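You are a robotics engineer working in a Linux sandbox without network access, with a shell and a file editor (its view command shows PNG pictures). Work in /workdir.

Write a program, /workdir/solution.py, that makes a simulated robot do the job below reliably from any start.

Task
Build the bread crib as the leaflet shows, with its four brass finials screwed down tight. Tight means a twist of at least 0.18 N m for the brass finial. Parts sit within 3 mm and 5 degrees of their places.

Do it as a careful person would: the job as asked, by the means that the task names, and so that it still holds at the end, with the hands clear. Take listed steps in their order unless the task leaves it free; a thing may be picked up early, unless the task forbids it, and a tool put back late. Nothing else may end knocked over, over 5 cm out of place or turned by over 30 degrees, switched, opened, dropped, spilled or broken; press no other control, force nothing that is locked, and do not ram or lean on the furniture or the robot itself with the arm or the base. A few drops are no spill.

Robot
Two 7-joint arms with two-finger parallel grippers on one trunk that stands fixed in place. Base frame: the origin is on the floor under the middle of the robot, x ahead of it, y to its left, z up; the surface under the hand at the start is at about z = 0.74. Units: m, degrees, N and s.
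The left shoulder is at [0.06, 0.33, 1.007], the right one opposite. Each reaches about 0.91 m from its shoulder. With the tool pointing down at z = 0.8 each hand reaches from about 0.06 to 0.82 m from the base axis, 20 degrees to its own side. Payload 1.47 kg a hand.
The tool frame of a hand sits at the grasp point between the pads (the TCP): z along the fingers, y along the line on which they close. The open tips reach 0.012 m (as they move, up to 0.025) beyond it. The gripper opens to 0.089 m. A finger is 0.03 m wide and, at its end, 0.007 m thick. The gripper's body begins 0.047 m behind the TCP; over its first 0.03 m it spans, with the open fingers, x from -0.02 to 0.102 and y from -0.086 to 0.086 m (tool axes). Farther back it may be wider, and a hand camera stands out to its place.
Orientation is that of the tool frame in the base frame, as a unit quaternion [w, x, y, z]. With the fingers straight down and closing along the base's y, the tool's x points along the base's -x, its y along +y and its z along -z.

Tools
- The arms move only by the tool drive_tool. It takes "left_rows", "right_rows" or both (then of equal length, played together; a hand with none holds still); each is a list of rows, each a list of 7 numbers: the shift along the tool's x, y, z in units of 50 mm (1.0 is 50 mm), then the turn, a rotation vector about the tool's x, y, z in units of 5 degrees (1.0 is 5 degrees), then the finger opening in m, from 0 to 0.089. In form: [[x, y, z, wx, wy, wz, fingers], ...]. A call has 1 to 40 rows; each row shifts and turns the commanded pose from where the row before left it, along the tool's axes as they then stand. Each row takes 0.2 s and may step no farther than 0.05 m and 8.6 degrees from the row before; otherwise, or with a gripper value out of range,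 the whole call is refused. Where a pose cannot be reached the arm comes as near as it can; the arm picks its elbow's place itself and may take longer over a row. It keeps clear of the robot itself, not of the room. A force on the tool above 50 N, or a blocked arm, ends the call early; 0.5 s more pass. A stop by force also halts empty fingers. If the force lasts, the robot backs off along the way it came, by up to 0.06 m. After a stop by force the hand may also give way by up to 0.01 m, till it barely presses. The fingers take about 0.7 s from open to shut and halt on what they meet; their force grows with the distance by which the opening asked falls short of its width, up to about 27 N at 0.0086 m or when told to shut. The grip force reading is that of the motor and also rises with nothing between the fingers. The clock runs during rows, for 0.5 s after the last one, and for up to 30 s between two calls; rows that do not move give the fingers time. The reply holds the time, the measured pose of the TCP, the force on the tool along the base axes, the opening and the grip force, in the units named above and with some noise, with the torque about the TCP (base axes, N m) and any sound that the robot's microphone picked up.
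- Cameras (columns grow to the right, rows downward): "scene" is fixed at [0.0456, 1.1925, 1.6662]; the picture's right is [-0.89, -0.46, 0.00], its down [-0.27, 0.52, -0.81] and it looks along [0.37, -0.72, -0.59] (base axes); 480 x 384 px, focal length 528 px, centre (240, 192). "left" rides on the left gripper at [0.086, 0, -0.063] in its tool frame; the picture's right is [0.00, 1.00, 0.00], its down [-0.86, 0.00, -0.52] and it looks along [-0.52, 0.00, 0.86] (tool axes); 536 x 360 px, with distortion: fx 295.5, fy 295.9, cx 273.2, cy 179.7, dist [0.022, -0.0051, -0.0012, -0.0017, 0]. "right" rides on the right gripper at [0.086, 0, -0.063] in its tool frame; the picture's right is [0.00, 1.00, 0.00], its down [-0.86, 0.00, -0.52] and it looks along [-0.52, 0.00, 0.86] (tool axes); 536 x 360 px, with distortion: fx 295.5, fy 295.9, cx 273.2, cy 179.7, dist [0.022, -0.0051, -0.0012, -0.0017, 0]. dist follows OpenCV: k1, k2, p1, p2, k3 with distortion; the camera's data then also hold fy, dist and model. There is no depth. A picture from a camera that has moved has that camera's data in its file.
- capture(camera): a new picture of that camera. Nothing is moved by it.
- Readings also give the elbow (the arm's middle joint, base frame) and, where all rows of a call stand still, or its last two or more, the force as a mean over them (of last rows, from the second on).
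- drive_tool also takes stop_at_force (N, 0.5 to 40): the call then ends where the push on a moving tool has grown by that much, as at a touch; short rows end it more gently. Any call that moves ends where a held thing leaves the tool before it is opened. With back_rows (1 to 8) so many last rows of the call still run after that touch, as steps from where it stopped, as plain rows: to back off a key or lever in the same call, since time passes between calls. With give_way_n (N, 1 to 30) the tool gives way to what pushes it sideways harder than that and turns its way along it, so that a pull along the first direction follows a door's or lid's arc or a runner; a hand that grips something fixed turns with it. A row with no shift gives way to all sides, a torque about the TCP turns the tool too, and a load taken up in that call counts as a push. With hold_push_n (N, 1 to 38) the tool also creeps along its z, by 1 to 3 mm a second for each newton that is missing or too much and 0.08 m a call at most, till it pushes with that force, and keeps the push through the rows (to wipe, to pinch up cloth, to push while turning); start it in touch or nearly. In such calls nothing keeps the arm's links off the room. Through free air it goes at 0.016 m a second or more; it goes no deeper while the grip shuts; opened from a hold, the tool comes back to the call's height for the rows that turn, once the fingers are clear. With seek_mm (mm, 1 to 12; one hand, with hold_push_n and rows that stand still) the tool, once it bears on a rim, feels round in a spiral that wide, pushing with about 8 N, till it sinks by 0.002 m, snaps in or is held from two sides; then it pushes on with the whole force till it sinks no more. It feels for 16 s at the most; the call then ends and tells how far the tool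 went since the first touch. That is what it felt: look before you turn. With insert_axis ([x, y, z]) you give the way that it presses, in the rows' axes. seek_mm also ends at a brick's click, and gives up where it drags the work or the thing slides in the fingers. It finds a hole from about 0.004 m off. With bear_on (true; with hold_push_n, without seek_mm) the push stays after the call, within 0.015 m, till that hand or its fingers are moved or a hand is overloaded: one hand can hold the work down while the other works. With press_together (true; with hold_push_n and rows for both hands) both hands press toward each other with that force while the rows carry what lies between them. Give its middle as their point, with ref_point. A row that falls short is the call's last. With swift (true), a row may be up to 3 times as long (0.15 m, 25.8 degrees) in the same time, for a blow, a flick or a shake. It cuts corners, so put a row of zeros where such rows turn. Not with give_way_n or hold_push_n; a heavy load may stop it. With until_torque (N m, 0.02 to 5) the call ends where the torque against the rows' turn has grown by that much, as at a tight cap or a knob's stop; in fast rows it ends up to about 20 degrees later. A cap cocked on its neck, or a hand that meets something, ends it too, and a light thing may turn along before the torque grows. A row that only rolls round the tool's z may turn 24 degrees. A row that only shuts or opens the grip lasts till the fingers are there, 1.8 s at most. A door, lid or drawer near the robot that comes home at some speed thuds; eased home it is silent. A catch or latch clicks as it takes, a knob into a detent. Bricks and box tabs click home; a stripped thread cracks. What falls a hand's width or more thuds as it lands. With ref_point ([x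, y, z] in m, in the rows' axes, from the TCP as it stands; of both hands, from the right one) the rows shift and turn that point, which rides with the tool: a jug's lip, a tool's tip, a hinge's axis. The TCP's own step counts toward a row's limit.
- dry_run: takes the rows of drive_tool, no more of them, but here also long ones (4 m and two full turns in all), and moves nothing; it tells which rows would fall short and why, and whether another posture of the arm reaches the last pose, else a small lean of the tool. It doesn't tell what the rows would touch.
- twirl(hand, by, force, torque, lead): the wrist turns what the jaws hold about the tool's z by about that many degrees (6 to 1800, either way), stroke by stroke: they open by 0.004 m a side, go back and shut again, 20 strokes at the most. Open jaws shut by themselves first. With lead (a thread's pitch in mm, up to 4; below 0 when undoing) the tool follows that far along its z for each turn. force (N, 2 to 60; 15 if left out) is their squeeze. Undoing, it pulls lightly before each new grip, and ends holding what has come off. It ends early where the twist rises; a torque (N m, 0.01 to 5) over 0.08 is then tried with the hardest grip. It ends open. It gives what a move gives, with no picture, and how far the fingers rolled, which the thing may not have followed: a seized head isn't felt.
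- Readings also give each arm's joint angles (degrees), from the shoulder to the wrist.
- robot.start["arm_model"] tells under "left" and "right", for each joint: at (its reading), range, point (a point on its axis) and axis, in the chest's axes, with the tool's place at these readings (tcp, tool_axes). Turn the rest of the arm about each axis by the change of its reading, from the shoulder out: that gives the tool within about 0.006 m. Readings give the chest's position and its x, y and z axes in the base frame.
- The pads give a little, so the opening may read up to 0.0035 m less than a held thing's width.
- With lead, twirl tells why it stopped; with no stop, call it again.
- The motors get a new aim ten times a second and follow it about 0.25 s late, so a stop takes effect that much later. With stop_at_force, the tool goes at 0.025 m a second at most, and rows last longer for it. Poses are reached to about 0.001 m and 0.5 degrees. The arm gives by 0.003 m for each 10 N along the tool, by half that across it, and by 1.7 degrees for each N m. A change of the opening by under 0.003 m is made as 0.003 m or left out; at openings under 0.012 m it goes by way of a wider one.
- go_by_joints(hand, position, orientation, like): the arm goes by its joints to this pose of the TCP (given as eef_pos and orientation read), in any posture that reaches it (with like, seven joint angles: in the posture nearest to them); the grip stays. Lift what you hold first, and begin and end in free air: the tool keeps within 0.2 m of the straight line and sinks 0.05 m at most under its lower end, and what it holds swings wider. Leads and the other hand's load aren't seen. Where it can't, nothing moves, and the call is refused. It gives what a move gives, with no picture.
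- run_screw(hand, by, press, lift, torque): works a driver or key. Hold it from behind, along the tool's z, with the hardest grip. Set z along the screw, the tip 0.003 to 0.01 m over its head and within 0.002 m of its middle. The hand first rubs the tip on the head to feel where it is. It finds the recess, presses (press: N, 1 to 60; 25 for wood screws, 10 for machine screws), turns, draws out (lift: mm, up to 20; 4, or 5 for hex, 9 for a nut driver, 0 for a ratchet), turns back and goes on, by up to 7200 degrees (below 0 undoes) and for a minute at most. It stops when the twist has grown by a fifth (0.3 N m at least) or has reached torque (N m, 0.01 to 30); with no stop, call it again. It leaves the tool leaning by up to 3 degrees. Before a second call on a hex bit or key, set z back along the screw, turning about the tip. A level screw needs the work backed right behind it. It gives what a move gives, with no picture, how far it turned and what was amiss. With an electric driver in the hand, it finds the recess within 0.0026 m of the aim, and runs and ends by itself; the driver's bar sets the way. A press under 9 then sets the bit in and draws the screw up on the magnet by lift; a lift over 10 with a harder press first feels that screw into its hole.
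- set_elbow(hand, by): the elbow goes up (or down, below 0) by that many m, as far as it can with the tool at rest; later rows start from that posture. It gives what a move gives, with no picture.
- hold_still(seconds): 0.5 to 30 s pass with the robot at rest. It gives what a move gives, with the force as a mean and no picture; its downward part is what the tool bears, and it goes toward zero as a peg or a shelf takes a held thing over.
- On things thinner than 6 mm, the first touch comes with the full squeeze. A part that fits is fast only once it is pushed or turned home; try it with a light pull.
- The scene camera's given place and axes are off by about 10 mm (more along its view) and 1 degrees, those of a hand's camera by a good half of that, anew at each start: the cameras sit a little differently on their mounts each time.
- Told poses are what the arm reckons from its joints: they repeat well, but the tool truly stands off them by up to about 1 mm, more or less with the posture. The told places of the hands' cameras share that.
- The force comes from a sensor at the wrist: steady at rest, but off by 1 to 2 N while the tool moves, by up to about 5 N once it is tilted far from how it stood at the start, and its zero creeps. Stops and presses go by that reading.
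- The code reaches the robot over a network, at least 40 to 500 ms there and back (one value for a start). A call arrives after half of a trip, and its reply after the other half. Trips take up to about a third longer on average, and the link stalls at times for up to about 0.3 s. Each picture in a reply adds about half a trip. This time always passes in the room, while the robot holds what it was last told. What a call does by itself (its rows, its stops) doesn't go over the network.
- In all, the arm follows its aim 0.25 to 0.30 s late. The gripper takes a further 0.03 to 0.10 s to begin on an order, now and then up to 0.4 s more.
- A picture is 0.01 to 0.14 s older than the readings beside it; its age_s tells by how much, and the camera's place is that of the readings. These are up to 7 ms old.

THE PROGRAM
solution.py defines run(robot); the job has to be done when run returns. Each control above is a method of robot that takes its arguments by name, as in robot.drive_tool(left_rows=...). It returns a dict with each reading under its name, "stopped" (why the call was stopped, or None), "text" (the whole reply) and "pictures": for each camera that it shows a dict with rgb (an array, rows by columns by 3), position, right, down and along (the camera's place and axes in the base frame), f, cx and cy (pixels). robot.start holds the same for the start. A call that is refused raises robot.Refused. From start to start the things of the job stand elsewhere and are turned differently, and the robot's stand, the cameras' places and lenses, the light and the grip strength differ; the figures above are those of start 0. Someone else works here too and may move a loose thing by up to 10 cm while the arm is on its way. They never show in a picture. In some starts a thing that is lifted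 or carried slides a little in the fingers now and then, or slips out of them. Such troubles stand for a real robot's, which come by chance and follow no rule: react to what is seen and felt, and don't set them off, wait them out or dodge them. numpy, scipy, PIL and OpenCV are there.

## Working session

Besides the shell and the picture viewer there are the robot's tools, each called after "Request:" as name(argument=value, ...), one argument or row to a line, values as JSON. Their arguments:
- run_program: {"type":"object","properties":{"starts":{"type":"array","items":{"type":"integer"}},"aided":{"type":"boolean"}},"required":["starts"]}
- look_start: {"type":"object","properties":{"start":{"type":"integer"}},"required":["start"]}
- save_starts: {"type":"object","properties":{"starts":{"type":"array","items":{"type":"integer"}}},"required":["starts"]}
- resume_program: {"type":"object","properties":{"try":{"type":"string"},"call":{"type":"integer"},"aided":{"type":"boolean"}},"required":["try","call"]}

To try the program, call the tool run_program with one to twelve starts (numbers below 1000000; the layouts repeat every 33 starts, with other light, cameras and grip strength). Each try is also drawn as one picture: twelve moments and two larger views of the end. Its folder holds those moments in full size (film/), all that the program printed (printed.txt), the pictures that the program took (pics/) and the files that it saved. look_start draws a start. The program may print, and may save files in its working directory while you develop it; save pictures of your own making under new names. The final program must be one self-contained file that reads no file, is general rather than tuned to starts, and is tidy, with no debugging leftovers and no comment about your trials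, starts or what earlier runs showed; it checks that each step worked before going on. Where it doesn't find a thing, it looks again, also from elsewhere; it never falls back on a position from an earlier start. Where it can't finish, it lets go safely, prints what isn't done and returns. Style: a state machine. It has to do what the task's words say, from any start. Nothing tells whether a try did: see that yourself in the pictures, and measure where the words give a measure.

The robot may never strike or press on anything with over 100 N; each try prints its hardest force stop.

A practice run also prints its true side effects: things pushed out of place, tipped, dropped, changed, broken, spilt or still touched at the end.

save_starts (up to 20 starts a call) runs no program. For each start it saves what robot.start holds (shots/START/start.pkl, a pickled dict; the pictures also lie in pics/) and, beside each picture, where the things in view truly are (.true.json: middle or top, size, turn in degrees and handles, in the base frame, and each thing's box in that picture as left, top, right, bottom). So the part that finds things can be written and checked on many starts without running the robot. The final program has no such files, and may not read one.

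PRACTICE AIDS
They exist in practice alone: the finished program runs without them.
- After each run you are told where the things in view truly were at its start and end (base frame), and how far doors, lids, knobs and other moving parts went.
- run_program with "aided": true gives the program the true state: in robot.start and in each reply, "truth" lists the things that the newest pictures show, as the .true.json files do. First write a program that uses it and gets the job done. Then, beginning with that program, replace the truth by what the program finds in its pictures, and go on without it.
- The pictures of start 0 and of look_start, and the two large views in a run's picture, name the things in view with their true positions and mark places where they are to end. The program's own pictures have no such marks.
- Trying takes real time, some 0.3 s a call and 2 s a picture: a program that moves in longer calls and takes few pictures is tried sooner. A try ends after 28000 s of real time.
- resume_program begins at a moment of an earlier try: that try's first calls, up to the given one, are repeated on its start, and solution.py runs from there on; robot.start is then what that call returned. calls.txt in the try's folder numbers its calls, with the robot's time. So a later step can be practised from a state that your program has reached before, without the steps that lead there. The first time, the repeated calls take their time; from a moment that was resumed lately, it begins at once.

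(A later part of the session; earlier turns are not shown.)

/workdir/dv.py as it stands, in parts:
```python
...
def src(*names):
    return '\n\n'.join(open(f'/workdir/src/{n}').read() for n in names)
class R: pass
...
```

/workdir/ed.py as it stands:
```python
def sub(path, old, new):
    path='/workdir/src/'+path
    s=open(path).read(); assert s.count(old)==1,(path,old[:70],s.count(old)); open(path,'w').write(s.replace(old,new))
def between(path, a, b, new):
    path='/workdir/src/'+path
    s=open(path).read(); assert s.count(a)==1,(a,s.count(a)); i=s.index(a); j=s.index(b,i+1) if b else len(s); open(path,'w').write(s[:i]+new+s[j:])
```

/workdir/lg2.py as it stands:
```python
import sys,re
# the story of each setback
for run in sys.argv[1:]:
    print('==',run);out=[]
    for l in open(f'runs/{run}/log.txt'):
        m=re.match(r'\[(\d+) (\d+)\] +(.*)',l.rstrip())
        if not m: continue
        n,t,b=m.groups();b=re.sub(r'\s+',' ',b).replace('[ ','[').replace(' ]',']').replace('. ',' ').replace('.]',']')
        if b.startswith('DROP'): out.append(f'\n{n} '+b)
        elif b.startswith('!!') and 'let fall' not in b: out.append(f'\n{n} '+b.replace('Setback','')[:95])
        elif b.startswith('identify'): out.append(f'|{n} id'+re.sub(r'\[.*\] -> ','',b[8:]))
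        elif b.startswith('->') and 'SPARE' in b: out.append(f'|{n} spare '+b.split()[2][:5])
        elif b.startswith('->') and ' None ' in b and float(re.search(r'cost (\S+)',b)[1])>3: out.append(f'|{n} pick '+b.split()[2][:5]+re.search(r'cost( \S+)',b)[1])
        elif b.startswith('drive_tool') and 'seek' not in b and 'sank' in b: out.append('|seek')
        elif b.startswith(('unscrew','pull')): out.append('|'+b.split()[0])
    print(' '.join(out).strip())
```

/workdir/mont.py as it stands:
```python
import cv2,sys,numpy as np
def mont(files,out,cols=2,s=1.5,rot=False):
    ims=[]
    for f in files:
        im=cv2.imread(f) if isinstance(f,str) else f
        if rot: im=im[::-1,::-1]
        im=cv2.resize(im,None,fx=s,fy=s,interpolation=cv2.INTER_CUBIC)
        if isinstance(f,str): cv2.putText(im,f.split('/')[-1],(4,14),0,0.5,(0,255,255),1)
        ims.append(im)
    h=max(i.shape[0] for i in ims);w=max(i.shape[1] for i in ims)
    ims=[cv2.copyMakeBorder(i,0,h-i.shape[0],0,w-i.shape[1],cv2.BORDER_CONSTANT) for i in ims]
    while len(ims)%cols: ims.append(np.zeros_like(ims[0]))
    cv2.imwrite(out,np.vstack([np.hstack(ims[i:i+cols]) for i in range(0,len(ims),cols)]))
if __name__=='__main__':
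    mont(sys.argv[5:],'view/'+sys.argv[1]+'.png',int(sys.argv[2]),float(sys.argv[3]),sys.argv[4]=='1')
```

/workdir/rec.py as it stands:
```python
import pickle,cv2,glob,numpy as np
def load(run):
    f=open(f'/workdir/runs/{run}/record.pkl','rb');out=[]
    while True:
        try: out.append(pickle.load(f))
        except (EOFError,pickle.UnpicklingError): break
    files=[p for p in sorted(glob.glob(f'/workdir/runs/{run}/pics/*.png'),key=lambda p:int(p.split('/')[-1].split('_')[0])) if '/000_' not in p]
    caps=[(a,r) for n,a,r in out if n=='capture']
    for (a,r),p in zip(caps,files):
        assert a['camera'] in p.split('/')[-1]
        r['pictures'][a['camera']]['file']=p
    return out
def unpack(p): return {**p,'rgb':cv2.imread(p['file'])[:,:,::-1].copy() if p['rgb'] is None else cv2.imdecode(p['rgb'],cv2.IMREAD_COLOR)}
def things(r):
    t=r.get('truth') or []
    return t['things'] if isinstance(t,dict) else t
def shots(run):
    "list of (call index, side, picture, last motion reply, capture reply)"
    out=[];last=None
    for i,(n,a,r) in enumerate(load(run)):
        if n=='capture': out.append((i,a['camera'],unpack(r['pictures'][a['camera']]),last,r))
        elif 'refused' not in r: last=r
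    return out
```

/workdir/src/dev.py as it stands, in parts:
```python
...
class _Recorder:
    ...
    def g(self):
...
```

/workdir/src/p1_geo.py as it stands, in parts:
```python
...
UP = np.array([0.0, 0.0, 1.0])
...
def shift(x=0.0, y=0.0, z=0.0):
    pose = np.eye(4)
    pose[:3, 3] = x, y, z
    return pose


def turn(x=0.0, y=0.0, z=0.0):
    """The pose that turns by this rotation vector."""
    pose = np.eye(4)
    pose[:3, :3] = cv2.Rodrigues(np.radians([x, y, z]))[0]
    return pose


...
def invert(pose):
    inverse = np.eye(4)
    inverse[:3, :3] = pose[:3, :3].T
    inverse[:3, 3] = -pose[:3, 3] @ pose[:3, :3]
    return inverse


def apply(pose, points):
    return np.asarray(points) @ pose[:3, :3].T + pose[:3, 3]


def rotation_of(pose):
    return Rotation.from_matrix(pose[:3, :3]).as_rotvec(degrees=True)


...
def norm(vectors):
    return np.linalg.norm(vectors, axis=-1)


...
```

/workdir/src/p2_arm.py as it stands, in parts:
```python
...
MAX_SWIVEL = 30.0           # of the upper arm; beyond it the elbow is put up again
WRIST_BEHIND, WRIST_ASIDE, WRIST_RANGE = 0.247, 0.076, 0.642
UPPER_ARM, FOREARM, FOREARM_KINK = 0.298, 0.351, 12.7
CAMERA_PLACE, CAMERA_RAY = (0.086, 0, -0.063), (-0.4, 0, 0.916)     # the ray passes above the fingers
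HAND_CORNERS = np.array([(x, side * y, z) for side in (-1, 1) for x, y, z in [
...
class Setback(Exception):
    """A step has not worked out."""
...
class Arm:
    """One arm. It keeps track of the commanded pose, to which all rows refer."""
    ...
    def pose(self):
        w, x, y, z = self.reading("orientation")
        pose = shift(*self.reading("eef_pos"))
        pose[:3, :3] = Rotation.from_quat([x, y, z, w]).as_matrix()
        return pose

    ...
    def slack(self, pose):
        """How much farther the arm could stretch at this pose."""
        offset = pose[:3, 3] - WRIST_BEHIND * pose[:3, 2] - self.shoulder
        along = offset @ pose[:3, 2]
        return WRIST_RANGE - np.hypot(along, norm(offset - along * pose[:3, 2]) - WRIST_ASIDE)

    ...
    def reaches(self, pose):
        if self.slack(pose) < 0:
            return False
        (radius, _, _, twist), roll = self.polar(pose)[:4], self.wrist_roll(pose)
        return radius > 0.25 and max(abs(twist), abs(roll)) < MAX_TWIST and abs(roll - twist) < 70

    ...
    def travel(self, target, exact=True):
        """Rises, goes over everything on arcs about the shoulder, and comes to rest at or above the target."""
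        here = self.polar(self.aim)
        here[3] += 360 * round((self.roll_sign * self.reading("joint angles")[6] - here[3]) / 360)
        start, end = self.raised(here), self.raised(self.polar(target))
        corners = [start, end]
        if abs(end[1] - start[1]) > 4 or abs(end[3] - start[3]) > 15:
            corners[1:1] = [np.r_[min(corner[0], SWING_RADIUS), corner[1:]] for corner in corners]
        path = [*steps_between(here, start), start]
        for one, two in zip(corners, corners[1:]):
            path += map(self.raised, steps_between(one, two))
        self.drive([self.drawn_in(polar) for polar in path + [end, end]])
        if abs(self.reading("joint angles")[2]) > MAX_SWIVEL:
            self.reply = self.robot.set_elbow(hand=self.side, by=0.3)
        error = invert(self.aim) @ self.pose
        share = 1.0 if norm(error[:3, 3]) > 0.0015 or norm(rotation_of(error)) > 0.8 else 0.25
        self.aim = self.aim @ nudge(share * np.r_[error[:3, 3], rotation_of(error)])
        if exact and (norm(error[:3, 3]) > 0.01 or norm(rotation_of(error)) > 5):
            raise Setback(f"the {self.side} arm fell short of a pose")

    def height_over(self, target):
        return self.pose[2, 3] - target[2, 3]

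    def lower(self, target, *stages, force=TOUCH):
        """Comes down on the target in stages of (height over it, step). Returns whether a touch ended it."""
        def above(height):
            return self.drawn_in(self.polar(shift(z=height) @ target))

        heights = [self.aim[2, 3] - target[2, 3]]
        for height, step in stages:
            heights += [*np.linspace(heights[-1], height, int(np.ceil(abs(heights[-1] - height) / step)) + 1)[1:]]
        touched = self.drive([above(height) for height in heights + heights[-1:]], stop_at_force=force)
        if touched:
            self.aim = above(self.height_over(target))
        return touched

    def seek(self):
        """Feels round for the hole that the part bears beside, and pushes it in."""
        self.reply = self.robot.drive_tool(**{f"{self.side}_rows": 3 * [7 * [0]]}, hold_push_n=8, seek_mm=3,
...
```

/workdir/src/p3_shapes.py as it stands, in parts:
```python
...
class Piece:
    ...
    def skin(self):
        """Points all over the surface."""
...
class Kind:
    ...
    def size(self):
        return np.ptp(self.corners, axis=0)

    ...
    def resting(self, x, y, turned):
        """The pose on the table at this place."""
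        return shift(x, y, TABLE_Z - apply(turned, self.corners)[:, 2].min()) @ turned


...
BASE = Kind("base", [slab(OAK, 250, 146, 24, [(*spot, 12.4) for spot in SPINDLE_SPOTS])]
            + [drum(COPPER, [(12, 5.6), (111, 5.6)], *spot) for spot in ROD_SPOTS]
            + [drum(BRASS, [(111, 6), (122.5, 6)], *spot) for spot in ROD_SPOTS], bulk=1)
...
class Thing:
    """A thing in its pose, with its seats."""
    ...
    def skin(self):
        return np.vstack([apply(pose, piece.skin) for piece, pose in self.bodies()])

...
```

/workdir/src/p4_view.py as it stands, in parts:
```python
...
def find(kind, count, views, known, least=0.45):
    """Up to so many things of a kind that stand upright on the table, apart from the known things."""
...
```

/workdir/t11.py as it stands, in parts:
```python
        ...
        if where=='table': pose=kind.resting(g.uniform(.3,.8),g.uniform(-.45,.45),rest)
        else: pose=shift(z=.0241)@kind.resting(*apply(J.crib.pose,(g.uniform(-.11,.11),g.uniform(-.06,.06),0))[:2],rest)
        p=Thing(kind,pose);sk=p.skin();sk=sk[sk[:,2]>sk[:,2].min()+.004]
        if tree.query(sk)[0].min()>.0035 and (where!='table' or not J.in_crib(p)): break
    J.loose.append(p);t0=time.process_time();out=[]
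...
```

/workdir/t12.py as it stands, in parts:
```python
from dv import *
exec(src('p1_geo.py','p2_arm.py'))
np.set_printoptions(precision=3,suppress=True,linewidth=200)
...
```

View /workdir/view/b.png

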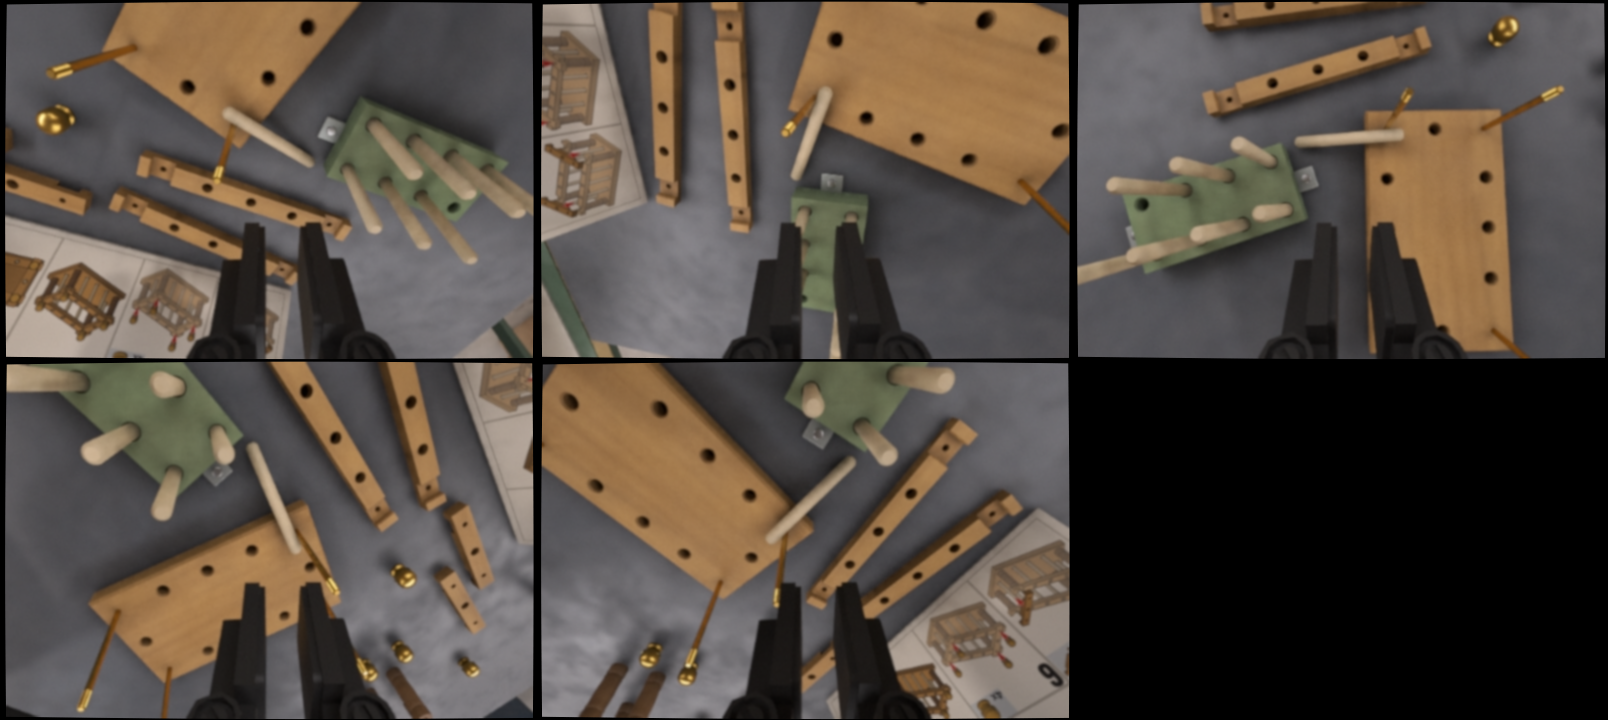

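View /workdir/view/a.png

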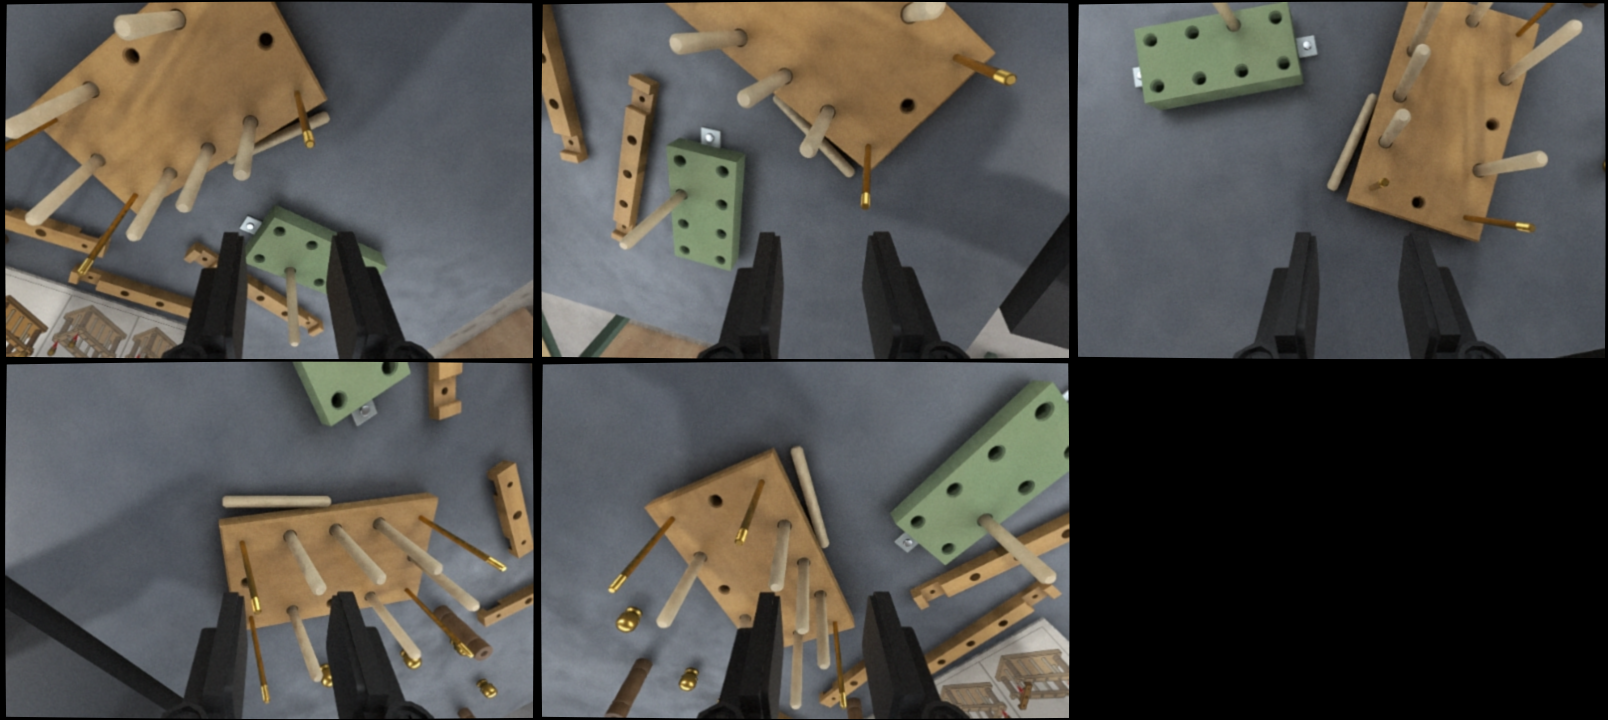

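```bash
cd /workdir; python lg2.py 027_start6 | cut -c1-300 | head -40; python lg2.py 027_start7 027_start4 | cut -c1-400; cat runs/027_start7/printed.txt; ls runs/027_start7
```

```text
== 027_start6
107 DROP spindle 17 24 [585.1 42.4 1024] |153 id spindle 0.74 [651.4 35.2 769.9] lean 90 yaw -2 |159 spare spind |218 pick spind 5.2 
225 !! grasp ('the fingers did not close on the spindle') |270 id spindle 1.04 [340.8 139.2 746] lean 90 yaw 135 |270 pick spind 3.6 |362 pick long 6.1 
369 DROP long rail 10 24 [591.2 130.1 954] |409 id long rail 0.97 [635.3 144 752.4] lean 90 yaw 174 |409 pick long 9.8 |415 spare long |422 pick long 3.6 |429 spare long |436 pick long 6.5 |468 pick short 6.9 
475 DROP short rail 18 23 [442.6 89.3 948.5] |514 id short rail 0.95 [426.5 136.4 748] lean 180 yaw 63 |514 pick short 6.3 |520 spare short |527 pick short 6.7 
532 !! grasp ('the fingers did not close on the short rail') |570 id short rail 1.01 [320 159.5 816] lean 90 yaw 69 |570 pick short 8.7 
573 !! approach ('the right arm fell short of a pose') |612 id short rail 1.01 [320.2 159.3 816] lean 90 yaw 119 |612 pick short 10.7 
615 !! approach ('the right arm fell short of a pose') |653 id short rail 1.01 [320.1 159.3 816] lean 90 yaw 145 |653 pick short 12.7 
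656 !! approach ('the right arm fell short of a pose') |695 id short rail 1.02 [320.2 159.4 816] lean 90 yaw 175 |695 pick short 14.7 
698 !! approach ('the right arm fell short of a pose') |737 id short rail 1.03 [320.3 159.3 816] lean 90 yaw 123 |737 pick short 16.7 
740 !! approach ('the right arm fell short of a pose') |778 id short rail 1.02 [320.1 159.3 816] lean 90 yaw 74 |778 pick short 18.7 
781 !! approach ('the right arm fell short of a pose') |820 id short rail 1.03 [320.1 159.4 816] lean 90 yaw 132 |820 pick short 20.7 
823 !! approach ('the right arm fell short of a pose') |861 id short rail 1.03 [320 159.3 816] lean 90 yaw 104 |861 pick short 22.7 
864 !! approach ('the right arm fell short of a pose') |902 id short rail 1.02 [320.1 159.2 816] lean 90 yaw 89 |902 pick short 24.7 
905 !! approach ('the right arm fell short of a pose') |944 id short rail 1.02 [320.1 159.4 816] lean 90 yaw 162 |944 pick short 26.7 
947 !! approach ('the right arm fell short of a pose') |986 id short rail 1.02 [320.1 159.3 816] lean 90 yaw -139 |986 pick short 28.7 
989 !! approach ('the right arm fell short of a pose') |1027 id short rail 1.03 [320 159.3 816] lean 90 yaw 68 |1027 pick short 30.7 
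1030 !! approach ('the right arm fell short of a pose') |1069 id short rail 1.03 [320.1 159.3 816] lean 90 yaw 145 |1069 pick short 32.7 
1072 !! approach ('the right arm fell short of a pose') |1109 id short rail 1.02 [320.2 159.3 816] lean 90 yaw -150 |1109 pick short 34.7 
1112 !! approach ('the right arm fell short of a pose') |1152 id short rail 1.01 [320.2 159.4 816] lean 90 yaw 69 |1152 pick short 36.7 
1155 !! approach ('the right arm fell short of a pose') |1193 id short rail 1.03 [320.1 159.4 816] lean 90 yaw 138 |1193 pick short 38.7 
1196 !! approach ('the right arm fell short of a pose') |1235 id short rail 1.02 [320 159.3 816] lean 90 yaw 39 |1235 pick short 40.7 
1241 !! grasp ('the fingers did not close on the short rail') |1284 id short rail 1.02 [320 159.3 816] lean 90 yaw 142 |1284 pick short 42.7 
1288 !! approach ('the right arm fell short of a pose') |1326 id short rail 1.03 [320.1 159.3 816.1] lean 90 yaw 100 |1326 pick short 44.7 
1329 !! approach ('the right arm fell short of a pose') |1367 id short rail 1.02 [320.1 159.3 816] lean 90 yaw 96 |1367 pick short 46.7 
1370 !! approach ('the right arm fell short of a pose') |1409 id short rail 1.01 [320.1 159.2 816] lean 90 yaw 61 |1409 pick short 48.7 
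1412 !! approach ('the right arm fell short of a pose') |1450 id short rail 1.03 [320.1 159.4 816] lean 90 yaw 148 |1450 pick short 50.7 
1457 !! grasp ('the fingers did not close on the short rail') |1495 id short rail 1.01 [320.1 159.2 816] lean 90 yaw 101 |1495 pick short 52.7 
1499 !! approach ('the right arm fell short of a pose') |1536 id short rail 1.03 [320 159.3 816] lean 90 yaw 84 |1536 pick short 54.7 
1539 !! approach ('the right arm fell short of a pose') |1578 id short rail 1.02 [320.1 159.3 816] lean 90 yaw 174 |1578 pick short 56.7 
1581 !! approach ('the right arm fell short of a pose') |1620 id short rail 1.04 [320.2 159.4 816] lean 90 yaw -176 |1620 pick short 58.7 
1623 !! approach ('the right arm fell short of a pose') |1661 id short rail 1.02 [320 159.3 816] lean 90 yaw 43 |1661 pick short 60.7 
1664 !! approach ('the right arm fell short of a pose') |1702 id short rail 1.01 [320.1 159.2 816] lean 90 yaw 103 |1702 pick short 62.7 
1709 !! grasp ('the fingers did not close on the short rail') |1749 id short rail 1.02 [320.1 159.5 816] lean 90 yaw -155 |1749 pick short 64.7 
1753 !! approach ('the right arm fell short of a pose') |1791 id short rail 1.03 [320.1 159.3 816] lean 90 yaw 112 |1791 pick short 66.7 
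1794 !! approach ('the right arm fell short of a pose') |1832 id short rail 1.01 [320.2 159.3 816] lean 90 yaw 129 |1832 pick short 68.7 
1835 !! approach ('the right arm fell short of a pose') |1873 id short rail 1.03 [320 159.3 816] lean 90 yaw 29 |1873 pick short 70.7 
1876 !! approach ('the right arm fell short of a pose') |1914 id short rail 1.02 [320.1 159.4 816] lean 90 yaw 89 |1914 pick short 72.7 
1917 !! approach ('the right arm fell short of a pose') |1956 id short rail 1.02 [320.3 159.4 816] lean 90 yaw -175 |1956 pick short 74.7 
1959 !! approach ('the right arm fell short of a pose') |1997 id short rail 1.03 [320.1 159.4 816] lean 90 yaw 145 |1997 pick short 76.7 
== 027_start7
113 !! carry ('stopped in row 16 (left hand): the held thing left the tool; the commanded pose is n |151 id spindle 1.03 [578.4 105.1 770.2] lean 90 yaw 89 |157 spare spind 
171 !! carry ('stopped in row 5 (left hand): the held thing left the tool; the commanded pose is no |211 id spindle 1.03 [579.9 107.1 770.2] lean 90 yaw 89 |211 pick spind 5.5 
218 !! carry ('stopped in row 7 (left hand): the held thing left the tool; the commanded pose is no |257 id spindle 0.98 [573.1 89.7 770.2] lean 90 yaw 85 |257 pick spind 5.2 |264 spare spind 
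387 DROP post 10 32 [504.9 -137 997.2] |425 id post 1.03 [529.9 -79.3 752.7] lean 90 yaw -112 |425 pick post 3.7 
447 DROP long rail 8 14 [684 239.1 939.9] |486 id long rail 0.73 [679.3 243.6 754.1] lean 102 yaw 100 
489 !! approach ('something is in the way at the long rail') |527 id long rail 1.03 [794.1 285.2 748.5] lean 0 yaw 99 |538 id long rail 0.76 [679.4 243.5 754.5] lean 104 yaw 100 |557 pick long 9.8 
565 DROP long rail 24 30 [402.1 95.9 1112] |606 id long rail 1.01 [246.2 101.9 752.6] lean 90 yaw 169 |606 pick long 3.6 |616 spare long |623 pick long 6.6 |658 pick short 6.8 
663 !! grasp ('the fingers did not close on the short rail') |703 id short rail 0.96 [798 -14.7 748.2] lean 0 yaw 80 |703 pick short 7.2 |seek 
730 DROP finial 8 36 [434.7 100.1 939.8] |772 id finial 0.85 [429 115.6 752.4] lean 90 yaw 111 
779 !! carry ('stopped in row 5 (right hand): the held thing left the tool; the commanded pose is n |818 id finial 0.92 [590.6 -261.9 751.6] lean 179 yaw -108 |830 pick finia 3.5 |836 spare finia |856 pick finia 3.6 |866 spare finia 
880 !! carry ('stopped in row 5 (left hand): the held thing left the tool; the commanded pose is no |923 id finial 0.69 [574.1 -44.7 752.4] lean 90 yaw -88 |923 pick finia 3.8 |930 spare finia 
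937 !! release ('the right arm fell short of a pose') |977 id finial 0.89 [486.7 245.5 754] lean 0 yaw -8 |977 pick finia 3.8 |985 spare finia |1005 pick finia 6.7 |1013 spare finia |1020 pick finia 3.6 |1029 spare finia
== 027_start4
109 !! carry ('stopped in row 17 (left hand): the held thing left the tool; the commanded pose is n |148 id spindle 0.98 [499.9 -5.3 804.5] lean 0 yaw 33 
194 !! carry ('stopped in row 7 (left hand): the held thing left the tool; the commanded pose is no |232 id post 0.87 [482.2 -197.1 752.7] lean 90 yaw 144 
238 !! carry ('stopped in row 18 (right hand): the held thing left the tool; the commanded pose is  |278 id post 1.02 [575.5 -370.4 752.7] lean 90 yaw 163 |307 pick post 3.6 
314 DROP post 27 35 [584.2 -188.1 986] |354 id post 1.05 [583.2 -249.4 752.8] lean 90 yaw 103 |354 pick post 3.5 |369 pick post 3.6 
377 !! carry ('the right arm fell short of a pose') |380 spare post |421 id post 1.04 [620.2 -240.2 782.1] lean 0 yaw 21 
443 DROP long rail 8 16 [463.4 251.8 938.7] |483 id long rail 0.97 [461.9 254.9 747.9] lean 0 yaw 63 
491 !! carry ('stopped in row 4 (right hand): the held thing left the tool; the commanded pose is n |529 id long rail 0.96 [461.9 257.7 748.1] lean 0 yaw 63 |seek 
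557 !! carry ('stopped in row 4 (left hand): the held thing left the tool; the commanded pose is no |595 id long rail 1.03 [693.2 292.8 748.1] lean 0 yaw 88 
697 DROP finial 5 19 [831.4 -218.8 940.5] |738 id finial 0.80 [833.9 -241.1 752.4] lean 90 yaw -99 |738 pick finia 3.9 |745 spare finia |752 pick finia 3.6 
759 !! carry ('stopped in row 8 (left hand): the held thing left the tool; the commanded pose is no |799 id finial 0.12 [190.6 -777.3 844.9] lean 90 yaw -98 |799 id finial 0.12 [206.2 -750.9 892.6] lean 90 yaw 85 |812 id finial 0.13 [159 -786.5 882.5] lean 78 yaw -177 |812 id finial 0.09 [259.3 -777.1 879.9] lean 0 yaw 173 |823 id finial 0.22 [161.1 -780 867.1] lean 90 yaw 43 |823 id finial 0.24 [
carry: stopped in row 16 (left hand): the held thing left the tool; the commanded pose is now the measured one
carry: stopped in row 5 (left hand): the held thing left the tool; the commanded pose is now the measured one
carry: stopped in row 7 (left hand): the held thing left the tool; the commanded pose is now the measured one
carry: let fall
carry: let fall
approach: something is in the way at the long rail
carry: let fall
grasp: the fingers did not close on the short rail
carry: let fall
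carry: stopped in row 5 (right hand): the held thing left the tool; the commanded pose is now the measured one
carry: stopped in row 5 (left hand): the held thing left the tool; the commanded pose is now the measured one
release: the right arm fell short of a pose
The crib is built and its finials are tight.
real 3520 cpu 305 sim 2940.4
calls.txt
film
film.png
log.txt
pics
printed.txt
record.pkl
solution.py
```

```bash
cd /workdir; cat > e.py <<'E'
from dv import *
import numpy as np
np.set_printoptions(precision=1,suppress=True,linewidth=200)
for run,calls in [('027_start6',[528,529,530,531,532,571,572,573,1237,1238,1239,1240,1241]),('027_start4',[375,376,377]),('027_start7',[658,659,660,661,662,663,934,935,936,937])]:
    rec=load(run)
    for i in calls:
        n,ar,r=rec[i]
        if n=='capture': print(i,'cap',[(t['name'],np.array(t['centre'])*1000,t['tilt'],t['yaw']) for t in truth_of(r) if 'short' in t['name']]);continue
        s='left' if 'left_rows' in ar or ar.get('hand')=='left' else 'right'
        print(run[-2:],i,n,s,len(ar.get(s+'_rows',[])),np.array(r[s+'_eef_pos'])*1000,r[s+'_grip_width'],r[s+'_joint angles'],r['stopped'],[l[:250] for l in r['text'].split('\n') if not l.startswith(('left_','right_','t:','chest'))])
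print(rec[0][2]['arm_model']['right']['range'])
E
python e.py; grep -n "^\[5[2-7][0-9] .*\(->\|lower\)" runs/027_start6/log.txt | cut -c1-200;  grep -n "^\[\(37[0-9]\) .*\(->\|lower\)" runs/027_start4/log.txt | cut -c1-200; grep -n "^\[\(65[89]\|66[0-3]\|93[0-9]\) " runs/027_start7/log.txt | cut -c1-200
```

```text
t6 528 drive_tool left 27 [ 290.9  605.1 1081. ] 0.044 [-12.3, -27.1, -29.0, 120.3, -12.9, 84.1, 12.8] None ["left joints allow a turn about the tool's z of: [250.0, -180.0]"]
t6 529 drive_tool right 36 [319.4 161.7 935.6] 0.044 [67.0, 49.1, 25.4, 66.1, -59.8, 114.4, 135.6] None ['right hand out of reach, approached as far as the arm can: row 34 (row 34: the arm would meet the other arm; short by 0.01 m and 1.0 degrees)', "right joints allow a turn about the tool's z of: [30.0, -310.0]"]
530 cap []
t6 531 drive_tool right 28 [319.  161.7 935.5] 0.044 [67.0, 49.0, 25.5, 66.2, -59.8, 114.4, 135.6] None ['right hand out of reach, approached as far as the arm can: row 1 (row 1: the arm would meet the other arm; short by 0.009 m and 1.0 degrees)', "right joints allow a turn about the tool's z of: [30.0, -310.0]"]
t6 532 drive_tool right 1 [319.  161.7 935.5] 0.0 [67.0, 49.0, 25.5, 66.2, -59.8, 114.4, 135.6] None ["right joints allow a turn about the tool's z of: [30.0, -310.0]"]
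t6 571 drive_tool left 18 [ 291.3  606.3 1079.5] 0.044 [12.8, -37.1, -44.9, 119.4, -25.0, 88.9, 24.9] None ["left joints allow a turn about the tool's z of: [250.0, -170.0]"]
t6 572 set_elbow left 0 [ 291.8  605.8 1079.5] 0.044 [-41.0, -23.0, -7.2, 120.9, -2.7, 82.1, 2.7] None ['left hand out of reach, approached as far as the arm can: row 1']
t6 573 drive_tool right 36 [347.7 138.2 940. ] 0.044 [64.6, 45.8, 21.3, 68.7, -55.0, 111.6, 131.7] None ['right hand out of reach, approached as far as the arm can: row 33 (row 33: the arm would meet the other arm; short by 0.013 m and 1.0 degrees)', "right joints allow a turn about the tool's z of: [0.0, -310.0]"]
t6 1237 drive_tool right 36 [315.3 166.6 933. ] 0.044 [59.8, 55.3, 43.1, 63.3, -72.0, 122.7, 138.7] None ["right joints allow a turn about the tool's z of: [10.0, -310.0]"]
t6 1238 set_elbow right 0 [315.4 166.5 933. ] 0.044 [59.7, 55.3, 43.1, 63.3, -72.0, 122.7, 138.7] None ['right hand out of reach, approached as far as the arm can: row 1']
1239 cap []
t6 1240 drive_tool right 27 [315.  166.5 918.6] 0.044 [58.7, 57.0, 45.0, 63.9, -73.4, 122.7, 140.2] None ['right hand out of reach, approached as far as the arm can: row 5 (row 5: the arm would meet the other arm; short by 0.005 m and 0.0 degrees)', "right joints allow a turn about the tool's z of: [0.0, -310.0]"]
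t6 1241 drive_tool right 1 [315.  166.5 918.6] 0.0 [58.7, 57.0, 45.0, 63.9, -73.4, 122.7, 140.2] None ["right joints allow a turn about the tool's z of: [0.0, -310.0]"]
t4 375 drive_tool right 1 [ 508.5 -215.2  770.1] 0.0258 [-2.0, 32.6, 8.6, 107.3, 16.4, 64.4, 31.4] None ["right joints allow a turn about the tool's z of: [160.0, -250.0]"]
376 cap []
t4 377 drive_tool right 28 [353.6 234.5 990. ] 0.0258 [64.0, 29.7, 19.1, 86.0, -62.5, 77.0, 106.7] None ['right hand out of reach, approached as far as the arm can: row 23 (row 23: the arm would meet the other arm; short by 0.007 m and 1.0 degrees)', "right joints allow a turn about the tool's z of: [70.0, -280.0]"]
t7 658 drive_tool right 20 [579.4  25.  888.3] 0.0 [23.3, 36.0, 15.1, 80.9, -10.0, 64.3, 5.9] None ["right joints allow a turn about the tool's z of: [190.0, -200.0]"]
t7 659 drive_tool right 33 [ 289.9 -605.4 1081.8] 0.0 [-25.9, -24.9, -18.9, 120.7, -8.0, 82.9, 7.8] None ["right joints allow a turn about the tool's z of: [180.0, -250.0]"]
t7 660 drive_tool left 34 [771.1  -6.4 941.1] 0.0328 [22.2, 60.1, 14.5, 37.4, -22.3, 63.5, -64.5] None ["left joints allow a turn about the tool's z of: [110.0, -250.0]"]
661 cap []
t7 662 drive_tool left 38 [780.1 -13.1 773.8] 0.0328 [22.1, 72.5, 12.1, 42.2, -24.2, 46.1, -60.7] None ["left joints allow a turn about the tool's z of: [120.0, -250.0]"]
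t7 663 drive_tool left 1 [781.4 -13.9 778.8] 0.0 [22.1, 72.1, 12.1, 42.3, -24.3, 46.0, -60.6] None ["left joints allow a turn about the tool's z of: [120.0, -250.0]"]
t7 934 drive_tool right 14 [381.4 242.3 916.6] 0.026 [32.9, 88.7, 96.2, 87.8, -145.6, 128.0, 106.7] None ["right joints allow a turn about the tool's z of: [30.0, -30.0]"]
t7 935 drive_tool right 1 [381.4 242.3 916.7] 0.0452 [32.9, 88.7, 96.2, 87.8, -145.6, 128.0, 106.7] None ["right joints allow a turn about the tool's z of: [30.0, -30.0]", 'heard: thud']
t7 936 drive_tool right 8 [ 381.8  242.8 1084.7] 0.0452 [38.4, 74.6, 103.8, 76.3, -142.5, 130.9, 93.4] None ["right joints allow a turn about the tool's z of: [90.0, -280.0]"]
t7 937 set_elbow right 0 [ 381.6  242.8 1084.3] 0.0452 [71.3, 31.0, 11.2, 73.8, -66.4, 84.8, 103.4] None ['right hand out of reach, approached as far as the arm can: row 1']
[[-175.0, 175.0], [-116.0, 118.0], [-175.0, 175.0], [-3.0, 181.0], [-175.0, 175.0], [-95.0, 178.0], [-175.0, 175.0]]
386:[520 1529]     -> left short rail cost 15.3 open 0.044 [337. 143. 874.] [-11.1  11.2 -58.8] SPARE cpu 0
388:[522 1537]     lower False h 11.3 e [-0.7 -0.3  1.3] [-0.1  0.  -0.2] F [0.6, 0.3, -0.7] J [7, -3]
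390:[524 1541]     lower True h 0.4 e [-0.1 -0.3  0. ] [-0.2 -0.  -0.2] F [0.7, 0.6, 0.3] J [7, -3]
393:[527 1545]     -> right short rail cost 6.7 open 0.044 [312. 167. 822.] [-107.9  -57.1  -18.5] None cpu 7
395:[531 1568]     lower False h 113.0 e [  6.4  -5.9 113. ] [-0.1  1.   0.3] F [-0.1, 0.4, 0.5] J [26, 136]
406:[570 1658]     identify short rail 1.01 [320. 159. 815.] -> [320.  159.5 816. ] lean 90 yaw 69
408:[570 1658]     -> right short rail cost 8.7 open 0.044 [312. 167. 822.] [-108.5  -56.9  -19.1] None cpu 7
272:[374 923]     lower False h -0.1 e [-0.2 -0.1 -0.1] [-0.1  0.  -0.1] F [0.3, 0.1, 0.3] J [9, 31]
478:[658 1805]     lower False h -0.4 e [-0.   0.   7.6] [-0.1 -0.1 -0.3] F [-3.4, -2.5, 10.7] J [15, 6]
479:[658 1805]     -> left short rail cost 6.8 open 0.033 [780. -12. 773.] [-72.8   6.6  21.1] None cpu 7
480:[661 1828]     fit  short rail 0.74 [ 0.  -0.6 -0. ] [-0. -0.  0.]
481:[662 1837]     lower False h 0.6 e [-0.2 -0.5  0.6] [-0.2 -0.1 -0.1] F [-0.8, 1.4, -0.4] J [12, -61]
482:[663 1838] !! grasp Setback('the fingers did not close on the short rail')
483:[663 1838] recover left w 0.0000
613:[930 2553]     -> right finial cost 9.3 open 0.045 [382. 243. 771.] [-70.7 -56.7  19.9] SPARE cpu 0
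614:[931 2553]     fit held finial 0.23 [-0.   0.1  2.7] [ 0.   0.1 -0. ]
615:[932 2556]     lower False h 148.6 e [ -0.5  -1.1 138.6] [-0.1 -0.2  0.3] F [-0.7, 1.0, -0.4] J [-3, 119]
616:[933 2556]     fit held finial 0.23 [ 0.1 -0.  -4.2] [-0.  -0.1  0. ]
617:[934 2562]     lower False h 144.6 e [ -0.6  -0.9 150.6] [ 0.  -0.1  0.3] F [-0.8, 0.8, -0.8] J [96, 107]
618:[934 2562] release right w 0.0260
619:[935 2563]     drive_tool None ['heard: thud'] {'heard': 'thud'}
620:[937 2568] !! release Setback('the right arm fell short of a pose')
621:[937 2568] recover right w 0.0452
622:[938 2569] survey right w 0.0452
```

```bash
cd /workdir; cat t12.py | head -40; cat > e.py <<'E'
from dv import *
import glob
exec(src('p1_geo.py','p2_arm.py'))
np.set_printoptions(precision=0,suppress=True,linewidth=200)
rows=[]
for run in sorted(glob.glob('runs/02[017]*')+glob.glob('runs/019*')):
    run=run[5:]
    try: rec=load(run)
    except Exception as e: print(run,e);continue
    r=R();r.start=rec[0][2];arms={s:Arm(r,s) for s in('left','right')}
    for i,(n,ar,rep) in enumerate(rec):
        if n!='drive_tool' or 'refused' in rep: continue
        s='left' if 'left_rows' in ar else 'right';a=arms[s];a.reply=rep;o=arms['left' if s=='right' else 'right']
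        w=apply(a.pose,(0,0,-WRIST_BEHIND));msg=[l for l in rep['text'].split('\n') if 'out of reach' in l]
        rows.append((norm(w-o.shoulder),run,i,s,w*1000,a.pose[:3,3]*1000,msg[0][msg[0].find('('):][:90] if msg else ''))
rows.sort(key=lambda r:r[0]);seen=set()
for r in rows[:400]:
    k=(r[1],round(r[0],2),bool(r[-1]))
    if k not in seen and len(seen)<25: seen.add(k);print(f'{r[0]:.3f}',*r[1:])
import collections,re
print(collections.Counter(re.sub(r'[\d.]+','',r[-1].split(';')[0]) for r in rows))
for r in rows:
    if r[-1] and 'other arm' not in r[-1] and float((re.findall(r'short by ([\d.]+)',r[-1]) or [0])[0])>0.004: print(*r[1:])
E
python e.py | cut -c1-220 | head -70
```

```text
from dv import *
exec(src('p1_geo.py','p2_arm.py'))
np.set_printoptions(precision=3,suppress=True,linewidth=200)
from scipy.optimize import least_squares
r=R();r.start=load('020_start0')[0][2];M=r.start['arm_model']['left'];A=Arm(r,'left')
P=np.array(M['point']);X=np.array(M['axis']);q0=np.array(M['at']);rng=np.array(M['range'])
if len(sys.argv)>1: print(np.c_[P,X,q0],M['tcp'],M['tool_axes'])
T0=shift(*M['tcp']);T0[:3,:3]=np.array(M['tool_axes']).T
def fk(q):
    T=shift(*r.start['chest position']);pts=[]
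    for p,x,d in zip(P,X,q-q0):
        pts.append(apply(T,p));T=T@shift(*p)@turn(*x*d)@shift(*-p)
    return T@T0,np.array(pts)
def ik(T,q):
    def f(q):
        E=invert(T)@fk(q)[0];return np.r_[E[:3,3]*1000,rotation_of(E)*3,q[2]*0.02]
    s=least_squares(f,np.clip(q,rng[:,0]+1,rng[:,1]-1),bounds=rng.T,max_nfev=30);return s.x,norm(s.fun[:6])
qs=np.array(r.start['left_joint angles']);p0=A.polar(A.pose)
for rad in (.33,.45,.58):
  for name,sw,out in [('out45',0,45),('out60',0,60),('in30',0,-30),('in45',0,-45),('in60',0,-60),('side45',45,0),('side60',60,0),('s42o42',42,42),('s42i42',42,-42)]:
    q=qs;p1=np.array([rad,-10,.775,0,sw,out])
    if A.slack(A.at(*p1))<0: continue
    for s in np.linspace(0,1,7)[1:]: q,e=ik(A.at(*(p0+(p1-p0)*s)),q)
    T,pts=fk(q);print(rad,name,f'err {e:.0f}',int(q[6]),int(A.wrist_roll(T)),A.reaches(T),end=' | ')
019_start1 [Errno 2] No such file or directory: '/workdir/runs/019_start1/record.pkl'
019_start11 [Errno 2] No such file or directory: '/workdir/runs/019_start11/record.pkl'
019_start2 [Errno 2] No such file or directory: '/workdir/runs/019_start2/record.pkl'
019_start3 [Errno 2] No such file or directory: '/workdir/runs/019_start3/record.pkl'
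019_start5 [Errno 2] No such file or directory: '/workdir/runs/019_start5/record.pkl'
019_start8 [Errno 2] No such file or directory: '/workdir/runs/019_start8/record.pkl'
0.112 027_start6 1241 right [ 166.  320. 1042.] [315. 166. 919.] 
0.112 027_start6 1240 right [ 166.  319. 1043.] [315. 166. 919.] (row 5: the arm would meet the other arm; short by 0.005 m and 0.0 degrees)
0.118 027_start6 1237 right [ 166.  320. 1056.] [315. 167. 933.] 
0.118 027_start6 1244 right [ 166.  319. 1058.] [315. 166. 934.] (row 1: the arm would meet the other arm; short by 0.012 m and 0.0 degrees)
0.126 027_start7 932 right [ 170.  278. 1039.] [381. 242. 916.] (row 7: the arm would meet the other arm; short by 0.005 m and 0.0 degrees)
0.126 027_start7 934 right [ 170.  278. 1039.] [381. 242. 917.] 
0.129 027_start6 990 right [ 176.  314. 1061.] [322. 159. 935.] 
0.129 027_start6 989 right [ 176.  312. 1062.] [322. 158. 936.] (row 34: the arm would meet the other arm; short by 0.013 m and 1.0 degrees)
0.136 027_start6 1876 right [ 181.  310. 1064.] [326. 156. 937.] (row 34: the arm would meet the other arm; short by 0.018 m and 2.0 degrees)
0.136 027_start6 1877 right [ 182.  311. 1064.] [326. 156. 936.] 
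0.148 027_start6 905 right [ 193.  307. 1067.] [334. 150. 938.] (row 34: the arm would meet the other arm; short by 0.028 m and 3.0 degrees)
0.149 027_start6 906 right [ 194.  307. 1067.] [334. 150. 938.] 
0.155 027_start6 1664 right [ 200.  304. 1068.] [339. 146. 937.] (row 34: the arm would meet the other arm; short by 0.034 m and 4.0 degrees)
0.156 027_start6 1665 right [ 201.  304. 1068.] [339. 146. 937.] 
0.158 027_start4 848 right [ 201.  278. 1057.] [403. 206. 934.] 
0.165 027_start6 1959 right [ 210.  299. 1068.] [346. 140. 937.] (row 33: the arm would meet the other arm; short by 0.007 m and 1.0 degrees)
0.167 027_start6 2042 right [ 210.  297. 1073.] [344. 138. 940.] 
0.168 021_start16 316 right [ 212.  279. 1057.] [422. 242. 933.] 
0.179 021_start16 310 right [ 213.  278. 1082.] [423. 242. 957.] 
0.185 027_start4 844 right [202. 279. 900.] [403. 206. 777.] 
0.186 021_start16 314 right [212. 280. 912.] [422. 243. 788.] 
0.188 027_start4 377 right [ 165.  260. 1147.] [354. 234. 990.] (row 23: the arm would meet the other arm; short by 0.007 m and 1.0 degrees)
0.189 027_start22 280 right [183. 191. 974.] [380. 103. 854.] 
0.195 021_start17 251 right [246. 292. 960.] [412. 155. 839.] 
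0.197 027_start1 307 right [ 238.  252. 1040.] [402. 115. 917.] 
Counter({'': 8818, '(row : the arm would meet the other arm': 44})
```

```bash
cd /workdir; cp -r src bak/src_ctx6; cat > e.py <<'E'
from ed import *
sub('p2_arm.py','''WRIST_BEHIND, WRIST_ASIDE, WRIST_RANGE = 0.247, 0.076, 0.642
''','''WRIST_BEHIND, WRIST_ASIDE, WRIST_RANGE = 0.247, 0.076, 0.642
ARM_ROOM = 0.19             # a wrist keeps so far from the other arm's shoulder
''')
sub('p2_arm.py','''        if self.slack(pose) < 0:
            return False
''','''        if self.slack(pose) < 0 or norm(apply(pose, -WRIST_BEHIND * UP)[:2] - self.shoulder[:2] * (1, -1)) < ARM_ROOM:
            return False
''')
sub('p2_arm.py','''        if exact and (norm(error[:3, 3]) > 0.01 or norm(rotation_of(error)) > 5):
            raise Setback(f"the {self.side} arm fell short of a pose")
''','''        if exact:
            self.check_arrival(error)

    def check_arrival(self, error):
        if norm(error[:3, 3]) > 0.01 or norm(rotation_of(error)) > 5:
            raise Setback(f"the {self.side} arm fell short of a pose")
''')
sub('p2_arm.py','''        if touched:
            self.aim = above(self.height_over(target))
        return touched
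''','''        if touched:
            self.aim = above(self.height_over(target))
        else:
            self.check_arrival(invert(self.aim) @ self.pose)
        return touched
''')
E
python e.py; python - <<'E'
s=open('/workdir/t11.py').read()
s=s.replace("""        else: pose=shift(z=.0241)""","""        elif where=='near':
            pose=kind.resting(*apply(J.crib.pose,(g.uniform(-.2,.2),g.uniform(-.15,.15),0))[:2],rest)
            if KDTree(J.crib.skin()).query(Thing(kind,pose).skin())[0].min()>.02: continue
        elif where=='lean':
            side=g.integers(4);half=BASE.size[[0,1,0,1][side]]/2;other=BASE.size[[1,0,1,0][side]]/2
            L=kind.size[kind.long_axis];r=kind.width/2;run=g.uniform(.55,.9)*L;a=np.degrees(np.arcsin(.024/run))
            pose=J.crib.pose@turn(z=90*side)@shift(half,g.uniform(-other,other),.012)@turn(z=g.uniform(-45,45))@turn(y=a)@shift(run-L/2,0,r+.003)@(turn(y=90) if kind.round else turn(x=90))
        else: pose=shift(z=.0241)""")
s=s.replace("(where!='table' or not","(where not in('table','near') or not")
s=s.replace("if tree.query(sk)[0].min()>.0035","if tree.query(sk)[0].min()>(.002 if where=='lean' else .0035)")
open('/workdir/t11.py','w').write(s)
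E
(for k in spindle finial short_rail; do echo $k; python t11.py $k near $(seq 0 11); done > a.txt 2>&1 &) ; (for k in post long_rail; do echo $k; python t11.py $k near $(seq 0 11); done; echo lean;python t11.py spindle lean $(seq 0 11))  > b.txt 2>&1; cut -c1-170 a.txt b.txt
```

```text
Still running in the background as job /tmp/bash_jobs.1000/13f864a880b1 (pid 4681).
```

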